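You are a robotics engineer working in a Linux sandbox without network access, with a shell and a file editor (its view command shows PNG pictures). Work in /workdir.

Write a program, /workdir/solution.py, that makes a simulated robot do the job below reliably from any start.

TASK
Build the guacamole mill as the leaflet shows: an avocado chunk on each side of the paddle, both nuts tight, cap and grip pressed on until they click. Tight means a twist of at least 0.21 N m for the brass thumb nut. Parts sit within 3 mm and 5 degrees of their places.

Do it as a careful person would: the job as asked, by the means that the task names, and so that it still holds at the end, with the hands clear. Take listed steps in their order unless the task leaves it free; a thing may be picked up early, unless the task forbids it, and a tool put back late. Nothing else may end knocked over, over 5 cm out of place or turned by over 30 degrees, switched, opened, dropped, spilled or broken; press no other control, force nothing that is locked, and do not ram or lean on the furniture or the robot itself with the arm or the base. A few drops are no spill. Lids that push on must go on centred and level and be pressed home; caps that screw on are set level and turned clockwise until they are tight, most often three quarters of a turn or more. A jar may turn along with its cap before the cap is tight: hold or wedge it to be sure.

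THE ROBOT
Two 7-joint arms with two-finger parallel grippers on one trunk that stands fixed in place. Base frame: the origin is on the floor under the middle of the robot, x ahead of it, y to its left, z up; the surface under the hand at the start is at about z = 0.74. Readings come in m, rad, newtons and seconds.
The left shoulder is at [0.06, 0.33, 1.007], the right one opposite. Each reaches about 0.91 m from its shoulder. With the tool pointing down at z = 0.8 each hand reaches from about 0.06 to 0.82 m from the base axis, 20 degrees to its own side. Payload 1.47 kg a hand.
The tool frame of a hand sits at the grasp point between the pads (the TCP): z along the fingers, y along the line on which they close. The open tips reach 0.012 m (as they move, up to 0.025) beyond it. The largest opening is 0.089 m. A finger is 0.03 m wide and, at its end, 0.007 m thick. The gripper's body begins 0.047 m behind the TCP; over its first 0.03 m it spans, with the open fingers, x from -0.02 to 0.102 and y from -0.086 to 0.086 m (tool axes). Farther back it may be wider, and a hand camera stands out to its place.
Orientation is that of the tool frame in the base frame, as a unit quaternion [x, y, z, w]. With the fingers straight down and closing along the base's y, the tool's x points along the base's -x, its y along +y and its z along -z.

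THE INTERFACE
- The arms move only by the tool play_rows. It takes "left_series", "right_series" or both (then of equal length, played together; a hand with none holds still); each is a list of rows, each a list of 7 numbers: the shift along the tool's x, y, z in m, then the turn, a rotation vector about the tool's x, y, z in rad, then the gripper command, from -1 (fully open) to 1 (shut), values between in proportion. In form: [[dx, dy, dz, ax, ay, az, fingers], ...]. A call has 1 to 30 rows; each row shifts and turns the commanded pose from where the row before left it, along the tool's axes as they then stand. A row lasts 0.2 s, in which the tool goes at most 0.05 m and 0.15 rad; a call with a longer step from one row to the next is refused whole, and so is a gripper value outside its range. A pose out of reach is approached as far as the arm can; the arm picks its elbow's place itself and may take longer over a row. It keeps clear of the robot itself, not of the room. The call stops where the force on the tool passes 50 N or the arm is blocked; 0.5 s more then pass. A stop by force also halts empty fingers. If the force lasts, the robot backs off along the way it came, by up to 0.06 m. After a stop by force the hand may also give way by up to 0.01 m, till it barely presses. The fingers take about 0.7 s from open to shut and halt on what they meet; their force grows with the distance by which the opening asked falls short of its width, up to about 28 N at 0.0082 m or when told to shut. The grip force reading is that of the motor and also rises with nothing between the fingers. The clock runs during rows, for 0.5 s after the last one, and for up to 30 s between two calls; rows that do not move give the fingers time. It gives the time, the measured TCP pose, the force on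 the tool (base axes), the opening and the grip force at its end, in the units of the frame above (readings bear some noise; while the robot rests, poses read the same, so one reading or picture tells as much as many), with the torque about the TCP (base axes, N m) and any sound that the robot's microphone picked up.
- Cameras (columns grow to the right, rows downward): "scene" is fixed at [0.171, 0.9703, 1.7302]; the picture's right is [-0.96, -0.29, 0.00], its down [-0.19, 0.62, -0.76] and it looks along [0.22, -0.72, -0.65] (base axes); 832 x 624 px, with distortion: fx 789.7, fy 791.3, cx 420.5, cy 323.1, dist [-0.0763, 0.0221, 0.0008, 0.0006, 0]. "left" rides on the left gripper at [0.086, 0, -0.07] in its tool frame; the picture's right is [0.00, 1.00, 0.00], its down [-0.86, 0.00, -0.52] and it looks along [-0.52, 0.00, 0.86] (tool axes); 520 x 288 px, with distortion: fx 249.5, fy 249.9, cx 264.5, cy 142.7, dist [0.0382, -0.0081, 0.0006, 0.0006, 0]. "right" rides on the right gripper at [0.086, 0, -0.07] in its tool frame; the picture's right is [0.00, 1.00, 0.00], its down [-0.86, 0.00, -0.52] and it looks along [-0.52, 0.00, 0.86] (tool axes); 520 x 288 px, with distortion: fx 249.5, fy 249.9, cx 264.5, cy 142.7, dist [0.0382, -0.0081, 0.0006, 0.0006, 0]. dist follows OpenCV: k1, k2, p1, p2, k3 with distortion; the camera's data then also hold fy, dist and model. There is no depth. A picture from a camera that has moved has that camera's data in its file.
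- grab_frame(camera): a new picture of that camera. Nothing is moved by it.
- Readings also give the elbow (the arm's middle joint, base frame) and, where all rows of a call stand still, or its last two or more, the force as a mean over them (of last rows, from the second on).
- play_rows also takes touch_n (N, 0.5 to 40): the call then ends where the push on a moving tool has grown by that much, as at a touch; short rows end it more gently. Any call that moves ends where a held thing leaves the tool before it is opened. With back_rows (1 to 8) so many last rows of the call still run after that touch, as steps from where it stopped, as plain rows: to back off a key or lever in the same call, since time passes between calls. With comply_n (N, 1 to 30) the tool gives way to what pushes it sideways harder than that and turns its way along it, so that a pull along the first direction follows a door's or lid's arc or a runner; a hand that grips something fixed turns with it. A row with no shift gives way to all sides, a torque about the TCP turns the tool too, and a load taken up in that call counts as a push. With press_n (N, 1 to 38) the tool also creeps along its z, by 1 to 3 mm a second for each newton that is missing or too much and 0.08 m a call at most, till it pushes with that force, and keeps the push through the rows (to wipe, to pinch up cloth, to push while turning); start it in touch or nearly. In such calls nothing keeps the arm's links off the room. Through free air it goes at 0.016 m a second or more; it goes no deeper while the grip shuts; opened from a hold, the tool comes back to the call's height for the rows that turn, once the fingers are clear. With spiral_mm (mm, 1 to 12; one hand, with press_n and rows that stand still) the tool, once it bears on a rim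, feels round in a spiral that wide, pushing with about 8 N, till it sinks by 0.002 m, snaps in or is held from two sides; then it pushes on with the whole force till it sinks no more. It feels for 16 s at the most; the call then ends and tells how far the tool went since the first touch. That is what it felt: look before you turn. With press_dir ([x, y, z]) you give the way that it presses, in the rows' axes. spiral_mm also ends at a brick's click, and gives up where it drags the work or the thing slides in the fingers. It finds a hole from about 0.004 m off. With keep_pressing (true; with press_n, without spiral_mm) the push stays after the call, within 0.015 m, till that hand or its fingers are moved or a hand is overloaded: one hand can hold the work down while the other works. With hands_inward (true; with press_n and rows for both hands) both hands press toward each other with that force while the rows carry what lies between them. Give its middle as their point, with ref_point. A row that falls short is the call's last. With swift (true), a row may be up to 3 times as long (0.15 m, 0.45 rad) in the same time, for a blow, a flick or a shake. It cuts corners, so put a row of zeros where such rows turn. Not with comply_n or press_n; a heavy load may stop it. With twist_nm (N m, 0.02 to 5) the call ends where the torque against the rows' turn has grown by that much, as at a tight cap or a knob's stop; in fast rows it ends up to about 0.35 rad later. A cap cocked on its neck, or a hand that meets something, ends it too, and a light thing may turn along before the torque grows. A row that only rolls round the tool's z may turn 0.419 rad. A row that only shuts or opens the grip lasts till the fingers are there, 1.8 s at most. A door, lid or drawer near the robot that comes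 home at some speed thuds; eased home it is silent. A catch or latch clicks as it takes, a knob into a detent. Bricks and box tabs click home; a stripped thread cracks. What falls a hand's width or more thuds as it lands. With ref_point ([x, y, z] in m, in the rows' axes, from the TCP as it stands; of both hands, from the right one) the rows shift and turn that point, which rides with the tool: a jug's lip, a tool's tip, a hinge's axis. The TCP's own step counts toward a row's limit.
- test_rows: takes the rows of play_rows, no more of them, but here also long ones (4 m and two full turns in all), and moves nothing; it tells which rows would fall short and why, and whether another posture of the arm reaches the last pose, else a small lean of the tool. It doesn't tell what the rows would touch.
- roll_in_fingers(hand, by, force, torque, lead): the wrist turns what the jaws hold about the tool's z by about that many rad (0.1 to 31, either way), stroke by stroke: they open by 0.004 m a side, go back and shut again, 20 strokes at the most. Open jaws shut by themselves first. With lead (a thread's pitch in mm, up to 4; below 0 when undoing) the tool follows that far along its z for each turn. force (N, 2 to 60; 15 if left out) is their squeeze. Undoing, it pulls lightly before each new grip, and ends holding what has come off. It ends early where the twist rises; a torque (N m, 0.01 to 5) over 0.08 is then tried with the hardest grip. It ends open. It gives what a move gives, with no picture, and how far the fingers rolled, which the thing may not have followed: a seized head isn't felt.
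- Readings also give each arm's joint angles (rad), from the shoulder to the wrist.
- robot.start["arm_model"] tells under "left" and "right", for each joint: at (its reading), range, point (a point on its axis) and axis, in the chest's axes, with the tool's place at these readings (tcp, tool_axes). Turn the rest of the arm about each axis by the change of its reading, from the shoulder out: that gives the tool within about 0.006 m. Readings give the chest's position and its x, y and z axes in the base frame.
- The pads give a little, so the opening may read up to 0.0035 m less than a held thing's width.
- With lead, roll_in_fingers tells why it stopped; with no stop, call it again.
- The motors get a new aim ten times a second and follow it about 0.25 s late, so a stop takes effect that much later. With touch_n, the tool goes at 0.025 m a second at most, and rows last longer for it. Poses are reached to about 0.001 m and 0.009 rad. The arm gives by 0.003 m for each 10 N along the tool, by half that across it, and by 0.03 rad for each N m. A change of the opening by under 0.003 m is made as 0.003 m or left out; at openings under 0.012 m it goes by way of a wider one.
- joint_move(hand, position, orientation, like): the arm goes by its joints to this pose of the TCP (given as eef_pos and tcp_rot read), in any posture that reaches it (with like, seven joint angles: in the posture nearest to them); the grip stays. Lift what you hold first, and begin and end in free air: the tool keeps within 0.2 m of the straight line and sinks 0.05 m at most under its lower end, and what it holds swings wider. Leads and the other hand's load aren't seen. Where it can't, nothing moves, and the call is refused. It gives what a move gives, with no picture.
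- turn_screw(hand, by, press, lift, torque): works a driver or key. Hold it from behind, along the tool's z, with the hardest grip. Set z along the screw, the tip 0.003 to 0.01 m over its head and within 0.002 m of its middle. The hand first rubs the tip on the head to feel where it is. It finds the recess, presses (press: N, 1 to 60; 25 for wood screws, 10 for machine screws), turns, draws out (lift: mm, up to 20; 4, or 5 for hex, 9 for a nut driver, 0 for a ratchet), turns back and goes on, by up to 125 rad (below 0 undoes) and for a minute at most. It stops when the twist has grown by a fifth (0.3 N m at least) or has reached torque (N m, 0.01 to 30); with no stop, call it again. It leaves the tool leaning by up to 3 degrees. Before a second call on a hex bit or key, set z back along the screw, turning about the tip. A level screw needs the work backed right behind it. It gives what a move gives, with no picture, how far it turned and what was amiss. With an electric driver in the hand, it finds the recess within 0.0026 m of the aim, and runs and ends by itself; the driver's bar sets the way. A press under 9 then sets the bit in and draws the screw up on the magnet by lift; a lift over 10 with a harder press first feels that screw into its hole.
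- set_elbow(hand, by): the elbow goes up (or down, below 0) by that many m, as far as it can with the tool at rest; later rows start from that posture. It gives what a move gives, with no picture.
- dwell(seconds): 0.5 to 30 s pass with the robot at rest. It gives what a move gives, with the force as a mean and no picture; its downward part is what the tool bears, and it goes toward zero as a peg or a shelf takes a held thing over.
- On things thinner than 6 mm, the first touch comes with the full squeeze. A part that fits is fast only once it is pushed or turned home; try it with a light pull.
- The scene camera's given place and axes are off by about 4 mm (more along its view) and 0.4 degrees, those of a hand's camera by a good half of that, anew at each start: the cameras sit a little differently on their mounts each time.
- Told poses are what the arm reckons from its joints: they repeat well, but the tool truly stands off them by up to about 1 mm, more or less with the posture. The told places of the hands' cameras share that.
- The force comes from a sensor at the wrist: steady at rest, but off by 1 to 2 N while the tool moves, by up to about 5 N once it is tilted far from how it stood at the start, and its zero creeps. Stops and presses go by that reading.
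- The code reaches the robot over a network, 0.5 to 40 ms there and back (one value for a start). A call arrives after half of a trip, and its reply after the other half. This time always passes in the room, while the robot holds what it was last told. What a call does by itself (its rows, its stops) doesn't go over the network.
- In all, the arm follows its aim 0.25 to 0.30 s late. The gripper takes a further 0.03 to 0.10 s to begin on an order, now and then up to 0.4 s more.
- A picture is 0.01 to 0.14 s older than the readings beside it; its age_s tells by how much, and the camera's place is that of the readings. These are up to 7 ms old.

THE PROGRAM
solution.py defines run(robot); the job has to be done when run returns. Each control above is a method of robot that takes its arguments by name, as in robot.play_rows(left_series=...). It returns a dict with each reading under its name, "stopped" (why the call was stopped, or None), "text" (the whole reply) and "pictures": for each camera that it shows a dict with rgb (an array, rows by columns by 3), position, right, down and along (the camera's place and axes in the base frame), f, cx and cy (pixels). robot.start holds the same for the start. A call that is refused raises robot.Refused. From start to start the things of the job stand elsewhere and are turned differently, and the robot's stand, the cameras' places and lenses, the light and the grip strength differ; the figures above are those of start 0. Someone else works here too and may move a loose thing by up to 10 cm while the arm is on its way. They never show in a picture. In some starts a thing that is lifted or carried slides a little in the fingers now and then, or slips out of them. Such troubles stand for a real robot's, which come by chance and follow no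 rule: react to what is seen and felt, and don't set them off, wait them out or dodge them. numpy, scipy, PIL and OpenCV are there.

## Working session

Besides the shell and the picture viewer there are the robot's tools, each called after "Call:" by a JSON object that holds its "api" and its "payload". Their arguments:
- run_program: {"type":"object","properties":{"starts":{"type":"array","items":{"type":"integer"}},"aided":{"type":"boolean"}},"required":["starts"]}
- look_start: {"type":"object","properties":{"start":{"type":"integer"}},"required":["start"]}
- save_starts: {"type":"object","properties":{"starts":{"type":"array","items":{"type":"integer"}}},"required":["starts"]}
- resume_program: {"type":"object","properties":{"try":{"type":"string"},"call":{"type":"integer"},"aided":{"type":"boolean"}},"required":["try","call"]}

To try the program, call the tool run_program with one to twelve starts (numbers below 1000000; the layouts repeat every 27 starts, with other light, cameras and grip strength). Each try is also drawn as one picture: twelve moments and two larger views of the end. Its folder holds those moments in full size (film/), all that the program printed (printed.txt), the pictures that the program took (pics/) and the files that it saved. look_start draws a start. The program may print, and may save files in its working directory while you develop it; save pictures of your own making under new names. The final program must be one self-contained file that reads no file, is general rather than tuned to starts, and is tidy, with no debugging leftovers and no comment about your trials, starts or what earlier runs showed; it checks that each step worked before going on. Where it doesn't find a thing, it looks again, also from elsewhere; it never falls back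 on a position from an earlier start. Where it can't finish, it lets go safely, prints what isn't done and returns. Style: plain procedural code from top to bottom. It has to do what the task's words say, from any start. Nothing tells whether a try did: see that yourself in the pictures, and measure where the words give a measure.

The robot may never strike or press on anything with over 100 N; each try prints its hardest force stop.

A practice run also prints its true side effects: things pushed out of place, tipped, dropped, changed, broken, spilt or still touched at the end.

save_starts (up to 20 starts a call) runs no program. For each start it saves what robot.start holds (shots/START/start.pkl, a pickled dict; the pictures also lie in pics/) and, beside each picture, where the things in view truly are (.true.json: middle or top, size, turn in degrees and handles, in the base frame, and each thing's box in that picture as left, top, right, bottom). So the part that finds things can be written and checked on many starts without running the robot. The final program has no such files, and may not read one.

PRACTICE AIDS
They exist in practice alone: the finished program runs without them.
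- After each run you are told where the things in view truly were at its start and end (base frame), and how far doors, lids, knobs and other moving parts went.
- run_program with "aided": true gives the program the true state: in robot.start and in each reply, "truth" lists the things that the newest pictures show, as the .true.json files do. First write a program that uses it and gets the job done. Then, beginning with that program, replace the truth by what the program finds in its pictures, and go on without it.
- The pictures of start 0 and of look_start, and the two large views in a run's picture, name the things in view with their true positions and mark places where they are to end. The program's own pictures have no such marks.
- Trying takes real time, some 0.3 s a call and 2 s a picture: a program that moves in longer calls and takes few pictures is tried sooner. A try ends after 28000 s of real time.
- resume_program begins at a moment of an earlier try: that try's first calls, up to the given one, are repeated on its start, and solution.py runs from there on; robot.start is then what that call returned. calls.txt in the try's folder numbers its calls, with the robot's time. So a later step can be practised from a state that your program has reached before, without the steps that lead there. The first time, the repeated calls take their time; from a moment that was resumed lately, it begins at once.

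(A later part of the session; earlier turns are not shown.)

```bash
cd /workdir; cat dev/30_arms.py dev/40_parts.py
```

```text
# ---------------------------------------------------------------- the arms

def command(name, **arguments):
    """Calls one of the robot's controls and keeps its readings."""
    reply = getattr(STATE['robot'], name)(**arguments)
    STATE['readings'].update(reply)
    return reply


def reading(hand, name):
    return np.array(STATE['readings'][f'{hand}_{name}'], float)


def tool_pose(hand):
    return frame(reading(hand, 'eef_pos'), Rotation.from_quat(reading(hand, 'tcp_rot')).as_matrix())


def pointing_down(heading, pitch=0.0):
    """Tool axes with the camera toward a heading; a pitch tips the fingers to the camera's side."""
    return turn(Z * heading) @ np.diag([1.0, -1, -1]) @ turn(Y * pitch)


def arm_frames(hand, angles):
    """For rows of joint angles: the tool's poses, and each joint's point and axis."""
    model = {key: np.array(value, float) for key, value in STATE['robot'].start['arm_model'][hand].items()}
    axes = np.tile(np.eye(3), (len(angles), 1, 1))
    shift = np.tile(np.array(STATE['robot'].start['chest position'], float), (len(angles), 1))
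    points, directions = [], []
    for point, axis, change in zip(model['point'], model['axis'], (angles - model['at']).T):
        points.append(axes @ point + shift)
        directions.append(axes @ axis)
        axes = axes @ Rotation.from_rotvec(np.outer(change, unit(axis))).as_matrix()
        shift = points[-1] - axes @ point
    poses = np.tile(np.eye(4), (len(angles), 1, 1))
    poses[:, :3, :3], poses[:, :3, 3] = axes @ model['tool_axes'].T, axes @ model['tcp'] + shift
    return poses, np.stack(points, 1), np.stack(directions, 1)


def postures(hand, goals, near=None):
    """Joint angles, with the elbow up, for many tool poses, and which of them the arm takes with ease."""
    goals = np.array(goals)
    angles = np.zeros((len(goals), 7)) + ([0, 0, 0, 2, 0, 1.2, 0] if near is None else near)
    for count in range(40):
        poses, points, axes = arm_frames(hand, angles)
        twist = Rotation.from_matrix(goals[:, :3, :3] @ poses[:, :3, :3].transpose(0, 2, 1)).as_rotvec()
        miss = np.hstack([goals[:, :3, 3] - poses[:, :3, 3], 0.3 * twist])
        effect = np.concatenate([np.cross(axes, poses[:, None, :3, 3] - points), 0.3 * axes], 2)
        effect[:, 2] = 0
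        if count < 6 and near is None:
            effect[:, 4] = 0
        pull = np.linalg.solve(effect.transpose(0, 2, 1) @ effect + 2e-4 * np.eye(6), miss[..., None])
        step = (effect @ pull)[..., 0]
        angles += step / np.maximum(1, np.abs(step / [0.4, 0.4, 1, 0.4, 0.3, 0.4, 1.5]).max(1))[:, None]
        if count > 6 and np.abs(step).max() < 1e-3:
            break
    if near is None:
        angles[:, 6] = wrap(angles[:, 6])
    low, high = np.array([-2.0, -1.8, -3, 0.12, -2.0, -0.5, -3.25]), np.array([2.0, 1.8, 3, 3.1, 2.0, 2.9, 3.25])
    ease = np.linalg.svd(effect, compute_uv=False)[:, 5]
    good = (np.linalg.norm(miss, axis=1) < MM) & (angles > low).all(1) & (angles < high).all(1) & (ease > 0.035)
    return angles, good


def rows_between(start, end, fingers, stride):
    way, spin = end[:3, 3] - start[:3, 3], turn_of(inverse(start) @ end)
    count = int(max(1, np.ceil(np.linalg.norm(way) / stride), np.ceil(np.linalg.norm(spin) / 0.1)))
    return [[*(way / count @ start[:3, :3] @ turn(spin * row / count)).tolist(), *(spin / count).tolist(), fingers]
            for row in range(count)]


def play(hand, rows, **options):
    """Plays rows; returns why they were stopped, or None."""
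    for first in range(0, len(rows), 30):
        stopped = command('play_rows', **{f'{hand}_series': rows[first:first + 30]}, **options)['stopped']
        if stopped:
            return stopped
    return None


def move(hand, *goals, stride=0.025, **options):
    """Takes the tool in straight lines through some poses; returns why it was stopped, or None."""
    path = [STATE['aim'][hand], *goals]
    stopped = play(hand, [row for start, end in zip(path, goals)
                          for row in rows_between(start, end, STATE['fingers'][hand], stride)], **options)
    astray = np.linalg.norm(tool_pose(hand)[:3, 3] - goals[-1][:3, 3]) > 2 * MM
    STATE['aim'][hand] = tool_pose(hand) if stopped or astray else goals[-1]
    return stopped


def set_opening(hand, opening):
    fingers = float(np.clip(1 - 2 * opening / FULL_OPENING, -1, 1))
    if fingers != STATE['fingers'][hand]:
        STATE['fingers'][hand] = fingers
        play(hand, [[0, 0, 0, 0, 0, 0, fingers]])


def swing_to(hand, goal, angles):
    """Takes the tool to a pose by the arm's joints."""
    stopped = command('joint_move', hand=hand, position=goal[:3, 3].tolist(), like=np.clip(angles, -2.95, [3.1] * 6 + [2.95]).tolist(),
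                      orientation=Rotation.from_matrix(goal[:3, :3]).as_quat().tolist())['stopped']
    STATE['aim'][hand] = tool_pose(hand)
    return stopped


def look(hand):
    picture = command('grab_frame', camera=hand)['pictures'][hand]
    return make_view(picture, float(reading(hand, 'width')), STATE['mount'][hand])


def get_ready(robot):
    STATE.update(robot=robot, readings=dict(robot.start), aim={}, fingers={}, mount={}, parts=[], cradles=[], held=None)
    for hand in HANDS:
        STATE['aim'][hand], STATE['fingers'][hand] = tool_pose(hand), -1.0
        STATE['mount'][hand] = calibrate([make_view(robot.start['pictures'][hand], FULL_OPENING, CAMERA_MOUNT)])


# ---------------------------------------------------------------- the parts

TABLE_TOP, BOARD_TOP = 0.74, 0.752
ROD_Y, ROD_TOP = 0.092, 0.199
# The bench round the mill, in the axes of its base: the board's corners, the table's near edge and the wall.
BOARD_LOW, BOARD_HIGH = np.array([-0.225, -0.43]), np.array([0.105, 0.43])
TABLE_EDGE, WALL = -0.254, -0.575


def corners(points):
    flat = np.ptp(points[:, 2]) == 0
    return points[ConvexHull(points[:, :2] if flat else points).vertices]


def edge(colour, points, inward=False, within=None):
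    """An outline to be seen in pictures: a colour ends at a convex piece, or inward at a hole, within a rim."""
    return {'colour': colour, 'points': corners(points), 'inward': inward, 'within': within}


def describe(colour, solids, edges=None, body=None, holes=(), turns=24, flips=False, rests=(), count=1):
    """A kind of part, with its origin under its middle and its z up as it sits in the mill.

    Its main colour shows on some convex solids, less some holes. It looks the same in so many turns about z.
    Rests are the leans in degrees and the levels at which it may be found, besides upright on board or table."""
    body = np.vstack(solids) if body is None else np.vstack(body)
    return {'colour': colour, 'solids': [corners(solid) for solid in solids], 'body': body, 'turns': turns,
            'edges': edges or [edge(colour, solid) for solid in solids], 'holes': holes, 'flips': flips,
            'rests': (*rests, (0, BOARD_TOP), (0, TABLE_TOP)), 'count': count, 'height': body[:, 2].max(),
            'middle': (np.vstack(solids).min(0) + np.vstack(solids).max(0)) / 2}


def top_face(points):
    return points[points[:, 2] == points[:, 2].max()]


def spacer(colour, length):
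    tube = lathe((10, 0), (10, length))
    return describe(colour, [tube], [edge(colour, tube), edge('dark', lathe((4.6, length)))],
                    flips=True, rests=LYING, count=2)


LYING, TIPPED, CRADLED = [(90, BOARD_TOP), (90, TABLE_TOP)], [(11, TABLE_TOP)], [(0, BOARD_TOP + 9 * MM)]
BASE, RODS = slab(150, 230, 0, 22, corner=3, spacing=9), [lathe((4, 22), (4, 199), y=y) for y in (-92, 92)]
LEAFLET = apply(frame(axes=turn(Y * 0.63)), slab(2, 420, 0, 325, spacing=12))
BOWL = lathe((30, 0), (30, 4), (37, 7), (48, 14), (55, 22), (60, 35), (62.5, 56))
DECK, DECK_HOLE = slab(144, 224, 0, 12, corner=12), lathe((55, 0), (55, 12))
HOPPER, HOPPER_RIM = lathe((53.5, 0), (53.5, 12), (61, 12), (61, 15), (57, 15), (64, 66)), lathe((61.5, 66))
SIEVE, SIEVE_HUB = lathe((50, 0), (50, 3), (0.1, 3)), lathe((11, 3), (11, 19))
BLADES = [slab(3, 94, 0.5, 27.5), lathe((11, 16), (11, 28))]
SHAFT = [lathe((5, 28), (5, 106)), lathe((4, 106), (4, 118)), lathe((2.4, 118), (2.4, 128))]
CHUNK = MM * np.array([[share * np.cos(a) - 14.5, y, share * np.sin(a)] for y in np.linspace(-21, 21, 8)
                       for share in (0, 15, 29 * np.sqrt(1 - ((y - 7) / 50) ** 2)) for a in np.linspace(0, 1.57, 9)])
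BRIDGE = slab(30, 220, 0, 14, corner=8, spacing=3)
CRANK, CRANK_PIN = slab(24, 88, 0, 12, corner=8, y=-32, spacing=3), lathe((4, 12), (4, 32), y=-64)
NUT = lathe((14.7, 0), (14.7, 14))
KINDS = {
    'base': describe('red', [BASE], [edge('lit red', top_face(BASE)), *[edge('steel', rod) for rod in RODS]],
                     [BASE, *RODS], turns=2),
    'leaflet': describe('paper', [LEAFLET], turns=1),
    'bowl': describe('blue', [BOWL], body=[BOWL, BOWL * [0.95, 0.95, 1]], rests=TIPPED),
    'deck': describe('red', [DECK], [edge('lit red', top_face(DECK)), edge('lit red', top_face(DECK_HOLE), True),
                                     *[edge('lit red', lathe((4.7, 12), y=y), True) for y in (-92, 92)]],
                     [DECK[np.hypot(DECK[:, 0], DECK[:, 1]) > 55 * MM], DECK_HOLE], [DECK_HOLE],
                     turns=2, rests=CRADLED),
    'hopper': describe('grey', [lathe((65.5, 66))],
                       [edge('grey', lathe((64, 66))), edge('grey', HOPPER_RIM, True),
                        edge('grey', lathe((51, 3)), within=HOPPER_RIM), edge('grey', lathe((45, 3)), True, HOPPER_RIM)],
                       [HOPPER, lathe((45, 3), (51, 3), (55, 15), (61.5, 66))], [lathe((60, 66))], rests=TIPPED),
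    'sieve': describe('grey', [SIEVE], [edge('grey', SIEVE), edge('brass', SIEVE_HUB), edge('dark', lathe((4.6, 19)))],
                      [SIEVE, SIEVE_HUB], rests=TIPPED),
    'paddle': describe('green', BLADES, [*[edge('green', p) for p in BLADES], *[edge('steel', p) for p in SHAFT]],
                       BLADES + SHAFT, turns=2),
    'bridge': describe('red', [BRIDGE], [edge('lit red', top_face(BRIDGE)), edge('lit red', lathe((5.5, 14)), True),
                                         *[edge('lit red', lathe((4.7, 14), y=y), True) for y in (-92, 92)]],
                       turns=2, rests=CRADLED),
    'crank': describe('black', [CRANK], [edge('black', CRANK), edge('lit black', top_face(CRANK)),
                                         edge('dark', top_face(slab(6.5, 8.5, 0, 12))), edge('light', CRANK_PIN)],
                      [CRANK, CRANK_PIN], turns=1, rests=CRADLED),
    'long spacer': spacer('black', 75),
    'short spacer': spacer('green', 60),
    'chunk': describe('avocado', [CHUNK], [edge('yellow', CHUNK)], turns=1, count=2),
    'nut': describe('brass', [NUT], [edge('brass', NUT), edge('dark', lathe((4.2, 14)))], flips=True,
                    rests=[*LYING, (30, TABLE_TOP), (55, TABLE_TOP)], count=2),
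    'grip': describe('green', [lathe((9.5, 0), (12, 8), (13, 18), (12.3, 27), (9, 33), (6, 35))], rests=LYING),
    'cap': describe('brass', [lathe((9.4, 0), (9.4, 13), (5.5, 18))], rests=LYING),
}


def off_board(points):
    """How far some points lie beyond the board's edge; before the mill is found, all count as on the board."""
    if 'bench' not in STATE:
        return np.full(np.shape(points)[:-1], -1.0)
    local = apply(inverse(STATE['bench']), points)[..., :2]
    return np.maximum(BOARD_LOW - local, local - BOARD_HIGH).max(-1)


def ground(points):
    """Height of the board or the table under some points."""
    return np.where(off_board(points) < 0, BOARD_TOP, TABLE_TOP)


def middle_of(part):
    return apply(part['pose'], KINDS[part['kind']]['middle'])


def body_of(part):
    return apply(part['pose'], KINDS[part['kind']]['body'])
```

```bash
cd /workdir; cat dev/50_seeing.py
```

```text
# ---------------------------------------------------------------- seeing the parts

def ramp(value, start, end):
    return np.clip((value - start) / (end - start), 0, 1)


def likeness(view, colour):
    """For each pixel, how much it looks like a colour, judged against the wood in the same picture."""
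    if not view['maps']:
        logs = np.log(cv2.GaussianBlur(view['image'], (0, 0), 0.6) + 6)
        shades = np.stack([logs.mean(2), logs[..., 0] - logs[..., 1], logs[..., 1] - logs[..., 2]])
        wood = (np.abs(shades[1] - 0.24) < 0.12) & (np.abs(shades[2] - 0.5) < 0.2) & (shades[0] > np.median(shades[0]))
        usual = np.median(shades[:, wood], 1) if wood.mean() > 0.03 else [np.percentile(shades[0], 80), 0.23, 0.47]
        light, red, yellow = shades - np.float32(usual)[:, None, None]
        ripe = ramp(yellow + red + 0.7 * light, -0.1, 0.1)
        view['maps'] = {
            'red': ramp(red - 0.6 * yellow, 0.06, 0.2) * ramp(red, -0.04, 0.05) * ramp(light, -1.9, -1.4),
            'green': ramp(red, -0.03, -0.12) * ramp(yellow - 2 * red, 0.15, 0.35) * (1 - ripe),
            'avocado': ramp(red, 0.04, -0.08) * ramp(yellow, 0.15, 0.4) * ripe,
            'brass': ramp(yellow, 0.17, 0.45) * ramp(red, -0.14, -0.04),
            'blue': ramp(yellow + red, -0.45, -0.85),
            'black': ramp(light + 2 * np.minimum(yellow + red, 0), -0.7, -1.15) * ramp(yellow + red, 0.22, 0.05)
            * ramp(yellow + red, -0.95, -0.7) * ramp(red, -0.36, -0.26),
            'grey': ramp(yellow + red, -0.1, -0.3) * ramp(yellow + red, -0.95, -0.7) * ramp(light, -0.9, -0.5),
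            'paper': ramp(yellow + red, -0.1, -0.25) * ramp(light, -1.0, -0.6),
            'steel': ramp(yellow + red + 0.15 * light, 0.0, -0.25),
            'yellow': ramp(yellow, 0.17, 0.5), 'light': ramp(light, -1.0, 0.3), 'dark': ramp(light, -0.7, -2.4)}
        view['maps']['lit red'] = view['maps']['red'] * ramp(light, -1.4, -0.3)
        view['maps']['lit black'] = view['maps']['black'] * ramp(light, -1.8, -0.7)
    return view['maps'][colour]


def outline(view, points):
    """Spots along the outline of a convex piece, their pixels and outward normals, and the outline itself."""
    pixels = project(view, points)
    ring = cv2.convexHull(pixels.astype(np.float32), returnPoints=False)[:, 0]
    edges = pixels[np.roll(ring, -1)] - pixels[ring]
    lengths = np.linalg.norm(edges, axis=1) + 1e-9
    ends = np.cumsum(lengths)
    marks = np.linspace(0, ends[-1], int(np.clip(ends[-1] / 3, 8, 200)), endpoint=False)
    edge = np.searchsorted(ends, marks, 'right')
    back = ((ends[edge] - marks) / lengths[edge])[:, None]
    spots = points[ring[edge]] * back + points[np.roll(ring, -1)[edge]] * (1 - back)
    normals = edges[edge, ::-1] * [1, -1] / lengths[edge, None]
    return spots, project(view, spots), normals, pixels[ring].astype(np.float32)


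def depth_in(ring, pixels):
    """How far some pixels lie inside a convex outline."""
    normals = (np.roll(ring, -1, 0) - ring)[:, ::-1] * [1, -1]
    normals /= np.linalg.norm(normals, axis=1)[:, None] + 1e-9
    return ((ring * normals).sum(1) - pixels @ normals.T).min(1)


def contours(view, kind, pose):
    """The visible stretches of a part's edges: (colour, spots, pixels, normals away from the colour) for each."""
    edges = KINDS[kind]['edges']
    lines = [outline(view, apply(pose, piece['points'])) for piece in edges]
    found = []
    for piece, (spots, pixels, normals, _) in zip(edges, lines):
        seen = visible(view, spots)
        if np.ptp(piece['points'][:, 2]) == 0:
            seen &= unit(view['eye'][:3, 3] - spots[0]) @ pose[:3, 2] > 0.3
        if piece['within'] is not None:
            seen &= depth_in(outline(view, apply(pose, piece['within']))[3], pixels) > 2
        for other, line in zip(edges, lines):
            if other is not piece and other['colour'] == piece['colour'] and np.ptp(other['points'][:, 2]) > 0:
                seen &= piece['inward'] | (depth_in(line[3], pixels) < -1)
        if seen.any():
            found.append((piece['colour'], spots[seen], pixels[seen], normals[seen] * (-1 if piece['inward'] else 1)))
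    return found


def nudged(pose, centre, axes, change):
    """A pose shifted and turned about a centre, along the given axes."""
    spin = turn(axes @ change[3:6])
    return frame(centre + spin @ (pose[:3, 3] - centre) + axes @ change[:3], spin @ pose[:3, :3])


def fit(kind, pose, views, shift, tip, axes=np.eye(3), centre=None, reaches=(8, 4, 2)):
    """Lays a part's outline on the edges in some pictures, with the doubt about its place (mm) and turn (degrees).

    Returns the pose, and the share of its visible outline that lies on edges of its colour."""
    spread = np.r_[np.multiply(shift, MM), np.radians(tip), 0.4] + 1e-6
    centre = apply(pose, KINDS[kind]['middle']) if centre is None else centre
    change, share = np.zeros(7), 0.0
    for reach in reaches:
        now, rows = nudged(pose, centre, axes, change), []
        for view in views:
            for colour, spots, pixels, normals in contours(view, kind, now):
                offsets, strength = find_edges(view, pixels, normals, reach, likeness(view, colour))
                ways = [*axes.T[:, None], *np.cross(axes.T[:, None], spots - centre - axes @ change[:3])]
                effect = [((project(view, spots + 1e-4 * way) - pixels) * normals).sum(1) / 1e-4 for way in ways]
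                rows.append(np.c_[np.transpose(effect), np.ones(len(spots)), offsets - change[6],
                                  ramp(strength, 0.05, 0.4), np.full(len(spots), colour != 'steel')])
        rows = np.vstack(rows or [np.zeros((0, 10))])
        offsets, strength, plain = rows[:, 7:].T
        if plain.sum() < 8:
            return now, 0.0
        weights = strength * (0.3 + 0.7 * plain) * min(0.25, 30 / len(rows))
        step, misses = robust_step(rows[:, :7], offsets, weights, spread, change, reach)
        change += step
        share = np.average(strength * (np.abs(misses) < 1.5), weights=plain)
    return nudged(pose, centre, axes, change), share


def clear_pixels(view):
    """The pixels that look at the table top and not at a finger, the mill or the leaflet."""
    if 'clear' not in view:
        height, width = view['image'].shape[:2]
        mask = np.zeros((height, width), np.uint8)
        mask[4:-4, 4:-4] = 1
        if 'bench' in STATE:
            spots = on_level(view, np.stack(np.meshgrid(np.arange(width), np.arange(height)), -1), TABLE_TOP)
            local = apply(inverse(STATE['bench']), spots)
            mask &= (local[..., 0] > TABLE_EDGE + 3 * MM) & (local[..., 1] > WALL + 10 * MM)
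        for low, high in finger_boxes(view['opening']):
            box = np.stack(np.meshgrid(*np.transpose([low - 1.5 * MM, high + 1.5 * MM])), -1).reshape(-1, 3)
            cv2.fillConvexPoly(mask, cv2.convexHull(project(view, apply(view['tool'], box)).astype(np.int32)), 0)
        for part in STATE['parts']:
            if part['placed']:
                for solid in KINDS[part['kind']]['solids'] if part['kind'] == 'base' else [KINDS[part['kind']]['body']]:
                    cv2.fillConvexPoly(mask, cv2.convexHull(np.int32(project(view, apply(part['pose'], solid)))), 0)
        view['clear'] = mask.astype(np.float32)
    return view['clear']


def silhouette(kind, to_pixels, size):
    """A part's main colour as a mask, and a band beside it."""
    shape = np.zeros(size, np.uint8)
    for value, pieces in ((1, KINDS[kind]['solids']), (0, KINDS[kind]['holes'])):
        for piece in pieces:
            cv2.fillConvexPoly(shape, cv2.convexHull(np.int32(to_pixels(piece) * 16)), value, shift=4)
    return shape, cv2.dilate(shape, np.ones((13, 13))) - cv2.dilate(shape, np.ones((3, 3)))


def cover(kind, pose, views):
    """How well a part's shape covers a patch of its colour and no more, from 0 to 1."""
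    scores, weights = [0.0], [0.1]
    for view in views:
        points = apply(pose, np.vstack(KINDS[kind]['solids']))
        pixels = project(view, points)
        low, high = np.int32(np.maximum([pixels.min(0) - 8, pixels.max(0) + 9], 0))
        window = np.s_[low[1]:high[1], low[0]:high[0]]
        clear, like = clear_pixels(view)[window], likeness(view, KINDS[kind]['colour'])[window]
        if clear.any():
            inside, beside = silhouette(kind, lambda piece: project(view, apply(pose, piece)) - low, clear.shape) * clear
            scores.append((like * inside).sum() / (inside.sum() + 1) - 1.5 * (like * beside).sum() / (beside.sum() + 1))
            weights.append(sample(clear_pixels(view), pixels[None]).mean() ** 2)
    return np.average(scores, weights=weights)


def resting(kind, middle, heading, lean, level):
    """The pose of a part with its middle over a spot and its lowest point on a level."""
    axes = turn(Z * heading) @ turn(Y * np.radians(lean))
    pose = frame(middle - axes @ KINDS[kind]['middle'], axes)
    return shifted(pose, Z * (level - apply(pose, KINDS[kind]['body'])[:, 2].min()))


def is_tipped(pose):
    return 4 < lean_of(pose) < 80


def can_rest(kind, pose):
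    """Whether a part could stay so: on the board, on the table, or tipped over the board's edge."""
    points = apply(pose, KINDS[kind]['body'])
    beyond, height = off_board(points), points[:, 2] - BOARD_TOP
    if height.min() > -4 * MM:
        return off_board(apply(pose, KINDS[kind]['middle'])) < 5 * MM
    return beyond[height < -3 * MM].min() > -5 * MM and (not is_tipped(pose) or np.hypot(beyond, height).min() < 6 * MM)


def mosaic(views, colour, z):
    """A colour's likeness on a level plane, as the mean over some pictures, and the spots of its cells."""
    spots = np.stack(np.meshgrid(np.arange(0.12, 0.92, 0.002), np.arange(-0.76, 0.6, 0.002), [z]), -1)[:, :, 0]
    total, weight = 0, 1e-3
    for view in views:
        pixels = project(view, spots)
        clear = sample(clear_pixels(view), pixels)
        total, weight = total + clear * sample(likeness(view, colour), pixels), weight + clear
    return np.float32(total / weight), spots


def seeds(kind, views, lean):
    """The spots and headings at which the shape of a kind of part, seen from above, matches its colour."""
    poses = [resting(kind, np.zeros(3), heading, lean, BOARD_TOP - 4 * MM)
             for heading in np.arange(0, np.pi, np.pi / 12 if lean or KINDS[kind]['turns'] < 3 else np.pi)]
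    like, spots = mosaic(views, KINDS[kind]['colour'], apply(poses[0], KINDS[kind]['middle'])[2])
    half = int(np.ptp(np.vstack(KINDS[kind]['solids']), axis=0).max() / 0.003) + 8
    matches = []
    for pose in poses:
        inside, beside = silhouette(kind, lambda piece: apply(pose, piece)[:, :2] / 0.002 + half, (2 * half + 1,) * 2)
        kernel = np.float32(inside / inside.sum() - 0.8 * beside / beside.sum())
        matches.append(cv2.filter2D(like, -1, kernel, borderType=cv2.BORDER_CONSTANT))
    best = cv2.GaussianBlur(np.max(matches, 0), (0, 0), 1)
    peaks = np.argwhere((best == cv2.dilate(best, np.ones((13, 13)))) & (best > max(0.15, 0.35 * best.max())))
    return [(spots[row, column], np.argmax([match[row, column] for match in matches]) * np.pi / 12)
            for row, column in sorted(peaks, key=lambda peak: -best[tuple(peak)])[:8]]


def settle(kind, pose, views, shift=8, reaches=(8, 4, 2)):
    """Fits a part that rests on the bench; returns its pose and how well it shows."""
    axes = turn(Z * np.arctan2(pose[1, 2], pose[0, 2]))
    points = apply(pose, KINDS[kind]['body'])
    if is_tipped(pose):
        pose, share = fit(kind, pose, views, (shift, shift, 0.3), (3, 10, 15), axes, points[points[:, 2].argmin()], reaches)
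    elif lean_of(pose) > 45:
        pose, share = fit(kind, pose, views, (shift, shift, 0.4), (0.1, 1, 15), axes, None, reaches)
    else:
        pose, share = fit(kind, pose, views, (shift, shift, 0.3), (0.1, 0.1, 10), axes, None, reaches)
    return pose, (share + cover(kind, pose, views)) / 2 - 0.04 * is_tipped(pose)


def sightings(kind, views):
    """Where a kind of part seems to be in some pictures, as new parts."""
    found = []
    for lying in {lean == 90 for lean, _ in KINDS[kind]['rests']}:
        for spot, angle in seeds(kind, views, 90 * lying):
            for lean, level in [rest for rest in KINDS[kind]['rests'] if (rest[0] == 90) == lying]:
                count = 8 if lean else 1 if KINDS[kind]['turns'] > 2 else 4
                poses = [resting(kind, spot, angle + 2 * np.pi * k / count, lean, level) for k in range(count)]
                scores = [cover(kind, pose, views) if can_rest(kind, pose) else 0 for pose in poses]
                for index in np.argsort(scores)[-2:]:
                    if scores[index] > 0.05:
                        pose, score = settle(kind, poses[index], views)
                        if score > 0.4 and can_rest(kind, pose):
                            found.append({'kind': kind, 'pose': pose, 'score': score, 'placed': False})
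    return found


def sort_out(found, known):
    """The best of some parts that neither overlap a known part nor outnumber their kind."""
    parts = list(known)
    for part in sorted(found, key=lambda part: -part['score']):
        clash = any(np.linalg.norm(body_of(other) - middle_of(part), axis=1).min() < 8 * MM
                    or np.linalg.norm(middle_of(other) - middle_of(part)) < 17 * MM for other in parts)
        if not clash and sum(other['kind'] == part['kind'] for other in parts) < KINDS[part['kind']]['count']:
            parts.append(part)
    return parts[len(known):]
```

```bash
cd /workdir; cat dev/60_routes.py dev/62_survey.py
```

```text
# ---------------------------------------------------------------- finding room for the hand

PARKED = {'right': frame([0.26, -0.35, 1.14], pointing_down(0)), 'left': frame([0.26, 0.56, 1.14], pointing_down(0.8))}
# The pegs and the paddle's socket on the board, and a fence before the things at the table's far left.
FIXTURES = np.vstack([*[lathe((4, 0), (4, 13), x=x, y=y) for x in (-5, 55) for y in (-330, -390)],
                      lathe((11, 0), (11, 16), x=-85, y=-345), slab(500, 1, 0, 100, y=545, spacing=12)])

COLUMNS = [lathe((70, 700), (70, 1000), x=60, y=y)[::3] for y in (-330, 330)]


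class Setback(Exception):
    """A step did not go as planned."""


def hand_boxes(opening):
    """The hand as boxes (low corner, high corner) in the tool's axes; the first four are its pads."""
    half, tip = opening / 2 / MM, tip_reach(opening) / MM
    finger = np.array([[[-15, half, tip - 11], [15, half + 7.5, tip]], [[-16, half, tip - 45], [16, half + 13.5, tip - 11]],
                       [[-13, half, tip - 55], [13, half + 24, tip - 45]], [[-13, half, tip - 66], [13, half + 38, tip - 55]],
                       [[-8, half + 10, -85], [8, 52 + 0.76 * half, tip - 63]]])
    fingers = np.stack([finger, np.sort(finger * [1, -1, 1], axis=1)], 1).reshape(-1, 2, 3)
    return MM * np.concatenate([fingers, [
        [[-24, -53, -70], [24, 53, -47]], [[-31, -53, -110], [31, 53, -70]], [[-40, -55, -230], [40, 55, -110]],
        [[-58, -18, -120], [-30, 18, -77]], [[73, -14, -100], [111, 14, -63]],
        [[55, -7, -112], [80, 7, -85]], [[30, -7, -130], [55, 7, -100]]]])


def box_corners(boxes):
    return np.stack([boxes[:, pick, [0, 1, 2]] for pick in np.ndindex(2, 2, 2)], 1).reshape(-1, 3)


def gap_to(points, pose, boxes):
    """The least distance from some points to boxes that ride on a pose, up to 5 cm."""
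    local = apply(inverse(pose), points).astype(np.float32)
    local = local[((local > boxes[:, 0].min(0) - 0.05) & (local < boxes[:, 1].max(0) + 0.05)).all(1)]
    gaps = [np.maximum(np.maximum(low - local, local - high), 0) for low, high in boxes.astype(np.float32)]
    return np.sqrt(min((gap * gap).sum(1).min(initial=0.0025) for gap in gaps))


def headroom(pose, boxes):
    """The least distance of boxes that ride on a pose from the bench, and from the wall less a margin."""
    points = apply(pose, box_corners(boxes))
    return min((points[:, 2] - ground(points)).min(), apply(inverse(STATE['bench']), points)[:, 1].min() - WALL - 0.012)


def obstacles(*but):
    """Points on all that stands on the bench, but for some parts."""
    rim = slab(*(BOARD_HIGH - BOARD_LOW) / MM, 0, 0)[::2] + [*(BOARD_LOW + BOARD_HIGH) / 2, 0]
    rim = rim[np.isclose(rim[:, :2], BOARD_LOW).any(1) | np.isclose(rim[:, :2], BOARD_HIGH).any(1)]
    points = np.vstack([apply(STATE['bench'], np.vstack([FIXTURES, rim])), *STATE['cradles'], *COLUMNS,
                        *[body_of(part) for part in STATE['parts'] if not any(part is other for other in but)]])
    return points[np.unique(np.round(points / 0.003) @ [1e6, 1e3, 1], return_index=True)[1]]


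def arm_gaps(hand, angles, points):
    """For rows of joint angles: the least distance of forearm and wrist from some points and from the wall."""
    joints = arm_frames(hand, angles)[1]
    balls = np.stack([joints[:, 3], (joints[:, 3] + joints[:, 4]) / 2, joints[:, 4], joints[:, 6]], 1)
    radii = np.array([0.1, 0.095, 0.095, 0.06])
    to_wall = apply(inverse(STATE['bench']), balls)[..., 1] - WALL
    return (np.minimum(cKDTree(points).query(balls, distance_upper_bound=0.16)[0], to_wall) - radii).min(1)


def judge(hand, poses, openings, points, rise, least=1.5 * MM):
    """What each tool pose costs, coming down on it from above: infinite if it is out of reach or has no room."""
    poses = np.array(poses)
    angles, good = postures(hand, poses)
    above, good_above = postures(hand, [shifted(pose, Z * rise) for pose in poses], angles)
    good &= good_above & (np.abs(above - angles).max(1) < 0.5 + 3 * rise) & (arm_gaps(hand, angles, points) > 0.005)
    costs = np.full(len(poses), np.inf)
    shapes = [hand_boxes(opening) for opening in openings]
    for index in np.flatnonzero(good):
        if min(headroom(poses[index], boxes) for boxes in shapes) < least:
            continue
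        gap = 0.05
        for height in np.linspace(0, rise, int(rise / 0.03) + 2):
            gap = min(gap, gap_to(points, shifted(poses[index], Z * height), shapes[0]) + height / 20) if gap > least else 0
        if gap > least:
            wrist = np.abs(angles[index, 4:])
            costs[index] = 4 * np.exp(-gap / 0.005) + 0.3 * wrist[0] + 0.1 * wrist[2] ** 2 + 2 * (wrist[2] > 2.85)
    return costs


def route_is_clear(hand, stations, points):
    """Whether the hand and its load stay clear while the joints go evenly from each posture to the next."""
    path = np.vstack([np.linspace(a, b, int(np.abs(b - a).max() / 0.06) + 3) for a, b in zip(stations, stations[1:])])
    poses = arm_frames(hand, path)[0]
    shapes = [(np.eye(4), hand_boxes(float(reading(hand, 'width'))))]
    if STATE['held']:
        body = KINDS[STATE['held']['part']['kind']]['body']
        shapes.append((STATE['held']['pose'], np.array([[body.min(0), body.max(0)]])))
    return arm_gaps(hand, path, points).min() > -0.01 and all(
        min(gap_to(points, pose @ place, boxes), headroom(pose @ place, boxes)) > 0.022
        for pose in poses[np.argsort(poses[:, 2, 3])] for place, boxes in shapes)


def travel(hand, goal):
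    """Takes the tool to a pose by the lowest clear route: straight up, across by the joints, straight down."""
    other = HANDS[hand == 'right']
    if np.linalg.norm(STATE['aim'][other][:3, 3] - PARKED[other][:3, 3]) > 0.01 and goal is not PARKED[hand]:
        travel(other, PARKED[other])
    points = obstacles(*[STATE['held']['part']] if STATE['held'] else [])
    rises = np.array([0, 0.02, 0.045, 0.08, 0.12, 0.16, 0.2, 0.25])
    starts, ends = ([shifted(pose, Z * rise) for rise in rises] for pose in (STATE['aim'][hand], goal))
    leaving, can_leave = postures(hand, starts, reading(hand, 'joint angles'))
    leaving[0], can_leave[0] = reading(hand, 'joint angles'), True
    arriving, can_arrive = postures(hand, ends, postures(hand, [goal])[0][0])
    detours = [[], *[[frame([0.42, y, 1.16], pointing_down(0))] for y in (0.2 if hand == 'left' else -0.2,)]]
    for detour in detours:
        by_way = list(postures(hand, detour)[0]) if detour else []
        for up, down in sorted(np.ndindex(len(rises), len(rises)), key=lambda pair: rises[list(pair)].sum()):
            if can_leave[:up + 1].all() and can_arrive[:down + 1].all() and route_is_clear(
                    hand, [leaving[up], *by_way, arriving[down]], points):
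                stopped = up and move(hand, starts[up], stride=0.03)
                for pose, angles in zip([*detour, ends[down]], [*by_way, arriving[down]]):
                    stopped = stopped or swing_to(hand, pose, angles)
                stopped = stopped or down and move(hand, goal, stride=0.03)
                if stopped:
                    raise Setback(f'the {hand} hand was stopped on its way: {stopped}')
                return
    raise Setback(f'no clear route for the {hand} hand')


def hands_for(spot):
    """The hands that may work at a spot, the handier one first."""
    return ('left', 'right') if spot[1] > STATE['bench'][1, 3] + 0.12 else ('right', 'left')[:1 + (spot[1] > -0.2)]


def view_of(spot, distance, heading=None, dips=(90, 75, 60), hand=None):
    """Takes a picture of a spot from the handiest place, if given with the camera toward a heading."""
    points = obstacles()
    headings = np.arange(12) * np.pi / 6 if heading is None else heading + np.radians([0, -15, 15, -30, 30, -50, 50])
    for hand in [hand] if hand else hands_for(spot):
        for dip in np.radians(dips):
            axes = [pointing_down(angle, dip - np.pi / 2 + CAMERA_DIP) for angle in headings]
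            poses = [frame(spot - tool @ apply(CAMERA_MOUNT, Z * distance), tool) for tool in axes]
            costs = judge(hand, poses, [float(reading(hand, 'width'))], points, 0.02, least=0.02)
            costs += 0 if heading is None else 3 * np.abs(headings - heading)
            if np.isfinite(costs.min()):
                travel(hand, poses[costs.argmin()])
                return look(hand)
    return None


# ---------------------------------------------------------------- looking over the bench

# Places for the camera over the bench, in the axes of the mill's base: hand, x, y and heading.
LOOKOUTS = (('right', -0.13, -0.05, 1.57), ('right', -0.02, -0.2, 1.57), ('right', -0.13, -0.3, -1.57),
            ('right', 0.03, -0.36, -1.57), ('left', -0.13, 0.36, 1.57), ('left', -0.07, 0.2, -1.57))
SURE = 0.45


def overhead(place, heading):
    """The tool's pose with its camera at a place and looking straight down."""
    axes = pointing_down(heading, CAMERA_DIP)
    return frame(place - axes @ CAMERA_MOUNT[:3, 3], axes)


def swing_high(hand, goal):
    """Takes the tool to a pose well above the bench; returns whether it got there."""
    angles, good = postures(hand, [goal])
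    return good[0] and not swing_to(hand, goal, angles[0])


def find_base():
    """Raises and parks the hands, finds the mill's base and returns the pictures taken."""
    robot = STATE['robot']
    views = [make_view(robot.start['pictures'][hand], FULL_OPENING, STATE['mount'][hand]) for hand in HANDS]
    for hand in HANDS:
        if STATE['aim'][hand][2, 3] < 1.07:
            move(hand, shifted(STATE['aim'][hand], Z * (1.08 - STATE['aim'][hand][2, 3])))
    swing_high('left', PARKED['left'])
    for place in ([0.5, -0.08, 1.22], [0.45, -0.25, 1.22], [0.45, 0.08, 1.22]):
        if swing_high('right', overhead(place, np.pi / 2)):
            views.append(look('right'))
        for part in sort_out(sightings('base', views) + sightings('deck', views), []):
            if part['kind'] == 'base' and part['score'] > 0.5:
                part.update(pose=part['pose'] @ frame(axes=turn(Z * np.pi * (part['pose'][0, 0] < 0))), placed=True)
                STATE['parts'], STATE['bench'] = [part], part['pose']
                return views[2:]
    raise Setback('the base of the mill is not to be seen')


def find_leaflet(views):
    """Finds the leaflet behind the mill, so that the hands keep clear of it."""
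    def pose_of(x, y, heading):
        return STATE['bench'] @ frame([x, y, TABLE_TOP - BOARD_TOP], turn(Z * heading))

    best = np.array([0.17, 0.0, 0.0])
    for scale in (4, 2, 2, 1):
        for step in np.diag([0.007, 0.012, 0.03]) * scale:
            best = max((best + k * step for k in range(-2, 3)), key=lambda at: cover('leaflet', pose_of(*at), views))
    pose = fit('leaflet', pose_of(*best), views, (8, 8, 0.1), (0.1, 0.1, 3))[0]
    STATE['parts'].append({'kind': 'leaflet', 'pose': pose, 'score': 1.0, 'placed': True})


def loose(kind=None):
    held = STATE['held'] and STATE['held']['part']
    return [part for part in STATE['parts'] if not part['placed'] and part is not held and kind in (None, part['kind'])]


def placed(kind):
    return [part for part in STATE['parts'] if part['placed'] and part['kind'] == kind]


def notice(views, afresh=None):
    """Brings the loose parts up to date with new pictures; looks anew for those in doubt, and for one kind."""
    for view in views:
        view.pop('clear', None)
    parts = loose()
    for part in parts:
        points = body_of(part)[::5]
        seen = [view for view in views if sample(clear_pixels(view), project(view, points)[None]).mean() > 0.6
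                and unit(view['eye'][:3, 3] - points[0])[2] > 0.5]
        if seen:
            pose, part['score'] = settle(part['kind'], part['pose'], seen, 3, (5, 3, 2))
            part['pose'] = pose if part['score'] > SURE else part['pose']
    others = [part for part in STATE['parts'] if not any(part is one for one in parts)]
    for kind, traits in KINDS.items():
        known = sum(part['kind'] == kind and part['score'] > SURE for part in STATE['parts'])
        if known < traits['count'] or kind == afresh:
            parts += sightings(kind, views)
    STATE['parts'] = others + sort_out(parts, others)


def survey(views=(), shift=(0, 0)):
    """Looks over the whole bench from above."""
    views = list(views)
    for hand, x, y, heading in LOOKOUTS:
        goal = overhead(apply(STATE['bench'], [x + shift[0], y + shift[1], 0.39]), heading)
        if postures(hand, [goal])[1][0]:
            travel(hand, goal)
            set_opening(hand, FULL_OPENING)
            views.append({**look(hand), 'hand': hand})
    if not placed('leaflet'):
        for hand in HANDS:
            own = [view for view in views if view.get('hand', 'right') == hand]
            STATE['mount'][hand] = calibrate(own) if own else STATE['mount'][hand]
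            for view in own:
                view['eye'] = view['tool'] @ STATE['mount'][hand]
        find_leaflet(views)
    notice(views)
```

```bash
cd /workdir; cat dev/64_grips.py dev/66_seats.py dev/70_steps.py
```

```text
# ---------------------------------------------------------------- choosing a grip

def pinch(point, width, bite, pitch=0, aside=0, spin=0, roll=0, cost=0.0):
    """A way to hold a part: the pads close on a point of it, so far within their tips and aside (mm, degrees)."""
    axes = turn(Z * np.radians(spin)) @ turn(X * np.radians(roll)) @ pointing_down(0, np.radians(pitch))
    place = np.multiply(point, MM) - axes @ [aside * MM, 0, tip_reach(width * MM) - bite * MM]
    return {'pose': frame(place, axes), 'width': width * MM, 'cost': cost}


def from_above(point, width, depth, pitches=(0, -15, 15), spins=(0,), roll=0):
    """Pinches from above, in which the pads reach so deep under a point at the top of the part."""
    return [pinch(np.subtract(point, Z * (depth - 15 * abs(np.sin(np.radians(pitch))))), width, 0, pitch, 0, spin, roll,
                  cost=abs(pitch) / 10) for pitch in pitches for spin in spins]


def across(height, width, depth, pitches):
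    """Pinches for a turned part that lies on its side, in which a corner of the pads reaches so deep past its axis."""
    return [pinch((np.sign(pitch) * depth, 0, height), width, 0, pitch, 15 * np.sign(pitch) * (abs(pitch) < 80),
                  cost=1 + abs(abs(pitch) - 45) / 25) for pitch in pitches]


def tube_grips(length, width):
    return from_above((0, 0, length), width, 20) + across(length - 16, width, 7.5, (-45, 45, -60, 60, -30, 30, -75, 75))


GRIPS = {
    'long spacer': tube_grips(75, 20),
    'short spacer': tube_grips(60, 20),
    'bowl': [grip for side in (-1, 1) for grip in from_above((0, side * 59.3, 56), 3, 19, roll=-7 * side)],
    'deck': from_above((63.5, 0, 12), 17, 16, spins=(-90, 90)),
    'hopper': [grip for side in (-1, 1) for grip in from_above((0, side * 60.3, 66), 3, 19, roll=-7 * side)],
    'sieve': from_above((0, 0, 19), 22, 13),
    'paddle': from_above((0, 0, 106), 10, 30, (0,), range(0, 180, 15)) + from_above((0, 0, 106), 10, 25, (-15, 15), (0, 90)),
    'chunk': [pinch((-3, 0, 19), 42, bite, pitch, aside, 180, cost=3 / bite + abs(aside) / 10)
              for bite in (3, 6) for pitch in (7, 11) for aside in (0, 4)],
    'bridge': from_above((0, 0, 14), 30, 13, spins=(90,)),
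    'nut': from_above((0, 0, 14), 29, 11, (0,)),
    'crank': from_above((0, -24, 12), 24, 11, spins=(-90, 90)),
    'cap': from_above((0, 0, 18), 19, 14) + across(10, 19, 6.5, (-45, 45, -60, 60)),
    'grip': from_above((0, 0, 35), 26, 22) + across(19, 26, 9.5, (-45, 45, -60, 60, -30, 30)),
}
# Further grips that serve only to set a part down where it is easier to take.
ROUGH_GRIPS = {
    'long spacer': across(37, 20, 7.5, (-90, 90)) + across(60, 20, 7.5, (-90, 90)),
    'short spacer': across(30, 20, 7.5, (-90, 90)),
    'chunk': from_above((-3, 0, 29), 42, 20, spins=(0, 180)),
    'nut': [pinch((0, 0, 8), 29, bite, pitch, aside, cost=4 / bite + abs(aside) / 10 + abs(pitch) / 60)
            for bite in (2.5, 5) for pitch in range(-60, 61, 20) for aside in (-9, 0, 9)],
    'cap': across(8, 19, 6.5, (-90, 90)),
    'grip': across(18, 26, 9.5, (-90, 90)),
}


def symmetries(kind, flips=False):
    """The turns that leave a kind of part looking the same."""
    traits = KINDS[kind]
    turns = [frame(axes=turn(Z * 2 * np.pi * k / traits['turns'])) for k in range(traits['turns'])]
    over = frame(Z * traits['height'], turn(X * np.pi))
    return turns + [over @ one for one in turns if flips and traits['flips']]


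def best_seat(hand, kind, grip, seats, points):
    """For a part held in a grip: the cost, the part's pose and the tool's pose at the handiest of some seats."""
    best = (np.inf, None, None)
    for seat in sorted(seats, key=lambda seat: seat['cost']):
        if seat['cost'] < best[0]:
            poses = [seat['pose'] @ one @ grip['pose'] for one in seat.get('turns') or symmetries(kind)]
            costs = judge(hand, poses, [grip['width'] + 0.008, grip['width']], points, seat['rise']) + seat['cost']
            if costs.min() < best[0]:
                best = (costs.min(), seat, poses[costs.argmin()])
    return best


def plan_pick(part, grips, seats):
    """The handiest way to take a part to one of some seats, or None."""
    kind, plans = part['kind'], []
    points, others = obstacles(), obstacles(part)
    stands = [part['pose'] @ one for one in symmetries(kind, flips=True)]
    for rank, hand in enumerate(hands_for(middle_of(part))):
        for grip in sorted(grips, key=lambda grip: grip['cost']):
            least = min([plan['cost'] for plan in plans], default=np.inf) - grip['cost'] - rank
            at_seat = None
            options = [stand for stand in stands if (stand @ grip['pose'])[2, 2] < -0.45]
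            for spare in (0.022, 0.012, 0.006) if options and least > 0 else ():
                costs = judge(hand, [stand @ grip['pose'] for stand in options],
                              [grip['width'] + spare, grip['width']], points, HOVER)
                if costs.min() < least:
                    at_seat = best_seat(hand, kind, grip, seats, others)[0] if at_seat is None else at_seat
                    cost = costs.min() + at_seat
                    if cost < least:
                        least = cost
                        plans.append({'cost': cost + grip['cost'] + rank, 'hand': hand, 'grip': grip,
                                      'stand': options[costs.argmin()], 'opening': grip['width'] + spare})
    return min(plans, key=lambda plan: plan['cost'], default=None)


# ---------------------------------------------------------------- the places in the mill

# For each kind, in the leaflet's order: what it sits on, where (mm), and how far above that it first meets it (mm).
RODS_AT = [(0, -92), (0, 92)]
PLACES = {
    'long spacer': ('base', RODS_AT, 22, 177),
    'bowl': ('base', [(0, 0)], 22, 6),
    'deck': ('base', [(0, 0)], 97, 102),
    'hopper': ('deck', [(0, 0)], 0, 12),
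    'sieve': ('hopper', [(0, 0)], 3, 12),
    'paddle': ('sieve', [(0, 0)], 3, 16),
    'chunk': ('paddle', [(27, 0), (-27, 0)], 0, 0),
    'short spacer': ('deck', RODS_AT, 12, 90),
    'bridge': ('base', [(0, 0)], 169, 62),
    'nut': ('base', RODS_AT, 183, 16),
    'crank': ('paddle', [(0, 0)], 106, 22),
    'cap': ('crank', [(0, 0)], 12, 10),
    'grip': ('crank', [(0, -64)], 12, 20),
}
HOVER = 0.06


def places(kind):
    """The poses of a kind of part in the finished mill, going by the part that bears it."""
    under, spots, z, _ = PLACES[kind]
    bearer = placed(under)[0]['pose']
    heading = heading_of(bearer if KINDS[under]['turns'] < 3 else placed('base')[0]['pose'])
    axes = turn(Z * (heading if under == 'crank' else wrap(heading, np.pi)))
    return [frame(bearer[:3, 3] + axes @ [x * MM, y * MM, z * MM], axes @ turn(Z * np.pi * (x < 0))) for x, y in spots]


def free_seats(kind):
    """Where a part may be let go: at a free place, or, on a rod, some way above it."""
    entry = PLACES[kind][3] * MM
    seats = []
    for index, pose in enumerate(places(kind)):
        if not any(part.get('place') == index for part in placed(kind)):
            for short in (0, 0.02, 0.04, 0.06) if 'spacer' in kind else (0, 0.004) if kind == 'chunk' else (0,):
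                seats.append({'place': index, 'pose': shifted(pose, Z * short), 'short': short,
                              'rise': max(entry - short + 0.012, HOVER), 'cost': 5 * short})
    return seats


def spare_seats(part):
    """Free and handy spots on the bench where a part may be set down, upright or else on its side."""
    kind, seats = part['kind'], []
    others = obstacles(part)
    mill = apply(placed('base')[0]['pose'], slab(230, 290, 0, 0, spacing=15))
    taken = cKDTree(np.vstack([others[others[:, 2] > BOARD_TOP + 2 * MM], mill, body_of(part)])[:, :2])
    spots = apply(STATE['bench'], np.stack(np.meshgrid(np.arange(-0.19, 0.2, 0.015), np.arange(-0.48, 0.49, 0.015), [0]), -1))
    spots = spots.reshape(-1, 3)
    reach = np.hypot(spots[:, 0] - 0.06, np.abs(spots[:, 1]) - 0.33)
    spots = spots[(reach > 0.28) & (reach < 0.64) & (taken.query(spots[:, :2])[0] > 0.035)]
    for lean in (0, 90) if lean_of(part['pose']) > 70 and kind != 'nut' else (0,):
        for heading in np.arange(1 if KINDS[kind]['turns'] > 2 and not lean else 4) * np.pi / 2:
            options = []
            for spot in spots:
                pose = resting(kind, spot, heading, lean, ground(spot))
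                points = apply(pose, KINDS[kind]['body'][::7])
                room, beyond = taken.query(points[:, :2])[0].min(), off_board(points)
                if room > 0.02 and (beyond.max() < -0.006 or beyond.min() > 0.015):
                    options.append((np.linalg.norm(spot - middle_of(part)) + 6 * np.exp(-room / 0.03) + lean / 30, pose))
            for cost, pose in sorted(options, key=lambda option: option[0])[:16:5]:
                seats += [{'pose': shifted(pose, Z * short), 'short': short, 'rise': HOVER, 'cost': cost + 100 * short}
                          for short in ((0, 0.005, 0.011) if kind == 'nut' else (0,))]
    return seats


# ---------------------------------------------------------------- taking and setting down

def nearest_stand(part, stand):
    """Of the poses in which a part looks the same, the one most like another."""
    return min((part['pose'] @ one for one in symmetries(part['kind'], flips=True)),
               key=lambda pose: np.linalg.norm(pose[:3, :3] - stand[:3, :3]))


def look_again(part, views):
    """The part of the same kind that new pictures show nearest to where one was."""
    notice(views, afresh=part['kind'])
    seen = [other for other in loose(part['kind']) if other['score'] > SURE]
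    if not seen:
        raise Setback(f"the {part['kind']} is not where it was")
    return min(seen, key=lambda other: np.linalg.norm(middle_of(other) - middle_of(part)))


def hover_over(part, plan):
    """Brings the open hand over a part and looks; returns the part and the plan, or None if that no longer fits."""
    hand, grip = plan['hand'], plan['grip']
    travel(hand, shifted(plan['stand'] @ grip['pose'], Z * HOVER))
    set_opening(hand, plan['opening'])
    found = look_again(part, [look(hand), *part.get('views', [])])
    stand = nearest_stand(found, plan['stand'])
    cost = judge(hand, [stand @ grip['pose']], [plan['opening'], grip['width']], obstacles(), HOVER, least=0.5 * MM)[0]
    change = inverse(plan['stand'] @ grip['pose']) @ stand @ grip['pose']
    log('hover', found['kind'], found['score'], change[:3, 3], np.degrees(turn_of(change)), cost)
    same = np.linalg.norm(change[:3, 3]) < 0.015 and np.linalg.norm(turn_of(change)) < 0.35 and np.isfinite(cost)
    return found, {**plan, 'stand': stand} if same else None


def grasp(part, plan):
    """Goes down on a part from above it, closes the fingers and lifts it."""
    hand, grip = plan['hand'], plan['grip']
    goal = plan['stand'] @ grip['pose']
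    above = shifted(goal, Z * HOVER)
    stopped = move(hand, shifted(goal, Z * 0.04), stride=0.012) or move(hand, goal, stride=0.004, touch_n=5)
    if stopped and tool_pose(hand)[2, 3] > goal[2, 3] + 2 * MM:
        move(hand, above)
        raise Setback(f"the fingers met something on their way to the {part['kind']}")
    set_opening(hand, grip['width'] - 1.2 * MM if part['kind'] == 'chunk' else 0)
    part['pose'] = plan['stand']
    STATE['held'] = {'hand': hand, 'part': part, 'grip': grip, 'pose': inverse(tool_pose(hand)) @ plan['stand']}
    move(hand, shifted(STATE['aim'][hand], Z * 0.012), stride=0.004)
    move(hand, above, stride=0.015)
    if part['pose'][2, 3] > BOARD_TOP + 6 * MM and part['kind'] in ('deck', 'bridge', 'crank'):
        STATE['cradles'].append(body_of(part)[KINDS[part['kind']]['body'][:, 2] < 7 * MM])


def held_pose():
    return tool_pose(STATE['held']['hand']) @ STATE['held']['pose']


def tool_for(pose):
    """The tool's pose at which the held part has a pose."""
    return pose @ inverse(STATE['held']['pose'])


def check_hold(view):
    """Finds in a picture how the held part sits in the fingers."""
    held = STATE['held']
    tool = view['tool']
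    centre = apply(tool, Z * (tip_reach(held['grip']['width']) - 0.007))
    pose, share = fit(held['part']['kind'], tool @ held['pose'], [view], (2.5, 0.3, 2), (1.0, 3, 0.5), tool[:3, :3], centre,
                      (10, 6, 3, 2))
    change = inverse(tool @ held['pose']) @ pose
    log('in hand', share, change[:3, 3], np.degrees(turn_of(change)))
    held['pose'] = inverse(tool) @ pose


def let_go(rise):
    held = STATE['held']
    hand = held['hand']
    set_opening(hand, held['grip']['width'] + 0.008)
    STATE['held'] = None
    move(hand, shifted(STATE['aim'][hand], Z * 0.015), stride=0.005)
    move(hand, shifted(STATE['aim'][hand], Z * (rise - 0.015)), stride=0.02)


def lower_onto(seat, goal):
    """Lowers the held part into its seat, feeling for the way in where it catches."""
    hand, kind = STATE['held']['hand'], STATE['held']['part']['kind']
    entry = PLACES[kind][3] * MM - seat['short']
    move(hand, tool_for(shifted(goal, Z * (entry + 0.004))), stride=0.004)
    for _ in range(4):
        left = held_pose()[2, 3] - goal[2, 3]
        if left > entry - 0.004 and entry > 0.008:
            stopped = move(hand, tool_for(shifted(goal, Z * (entry - 0.006))), stride=0.0012, touch_n=3)
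        else:
            stopped = None
        here = STATE['aim'][hand]
        stopped = stopped or move(hand, shifted(here, -Z * (held_pose()[2, 3] - goal[2, 3] + 0.002)), stride=0.004, touch_n=4)
        left = held_pose()[2, 3] - goal[2, 3]
        log('left', left, held_pose()[:2, 3] - goal[:2, 3])
        if left < 0.0025:
            return
        reply = command('play_rows', **{f'{hand}_series': [[0, 0, 0, 0, 0, 0, STATE['fingers'][hand]]] * 3}, press_n=8,
                        spiral_mm=4, press_dir=(-tool_pose(hand)[2, :3]).tolist())
        log(reply['text'][-400:])
        STATE['aim'][hand] = tool_pose(hand)
        goal = frame([*held_pose()[:2, 3], goal[2, 3]], goal[:3, :3])
    raise Setback(f'the {kind} does not go in')


def fit_next(kind):
    part = min(loose(kind), key=lambda part: lean_of(part['pose']))
    for _ in range(4):
        plan = plan_pick(part, GRIPS[kind], free_seats(kind))
        if plan is None:
            raise Setback(f'no grip on the {kind}')
        part, plan = hover_over(part, plan)
        if plan:
            break
    grasp(part, plan)
    hand, grip = plan['hand'], plan['grip']
    _, seat, tool = best_seat(hand, kind, grip, free_seats(kind), obstacles(part))
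    goal = tool @ inverse(grip['pose'])
    check_hold(look(hand))
    travel(hand, tool_for(shifted(goal, Z * seat['rise'])))
    view = look(hand)
    check_hold(view)
    lower_onto(seat, goal)
    look(hand)
    pose = held_pose()
    let_go(seat['rise'])
    part.update(pose=frame([*pose[:2, 3], goal[2, 3] - seat['short']], goal[:3, :3]), placed=True, place=seat['place'])
    look(hand)
```

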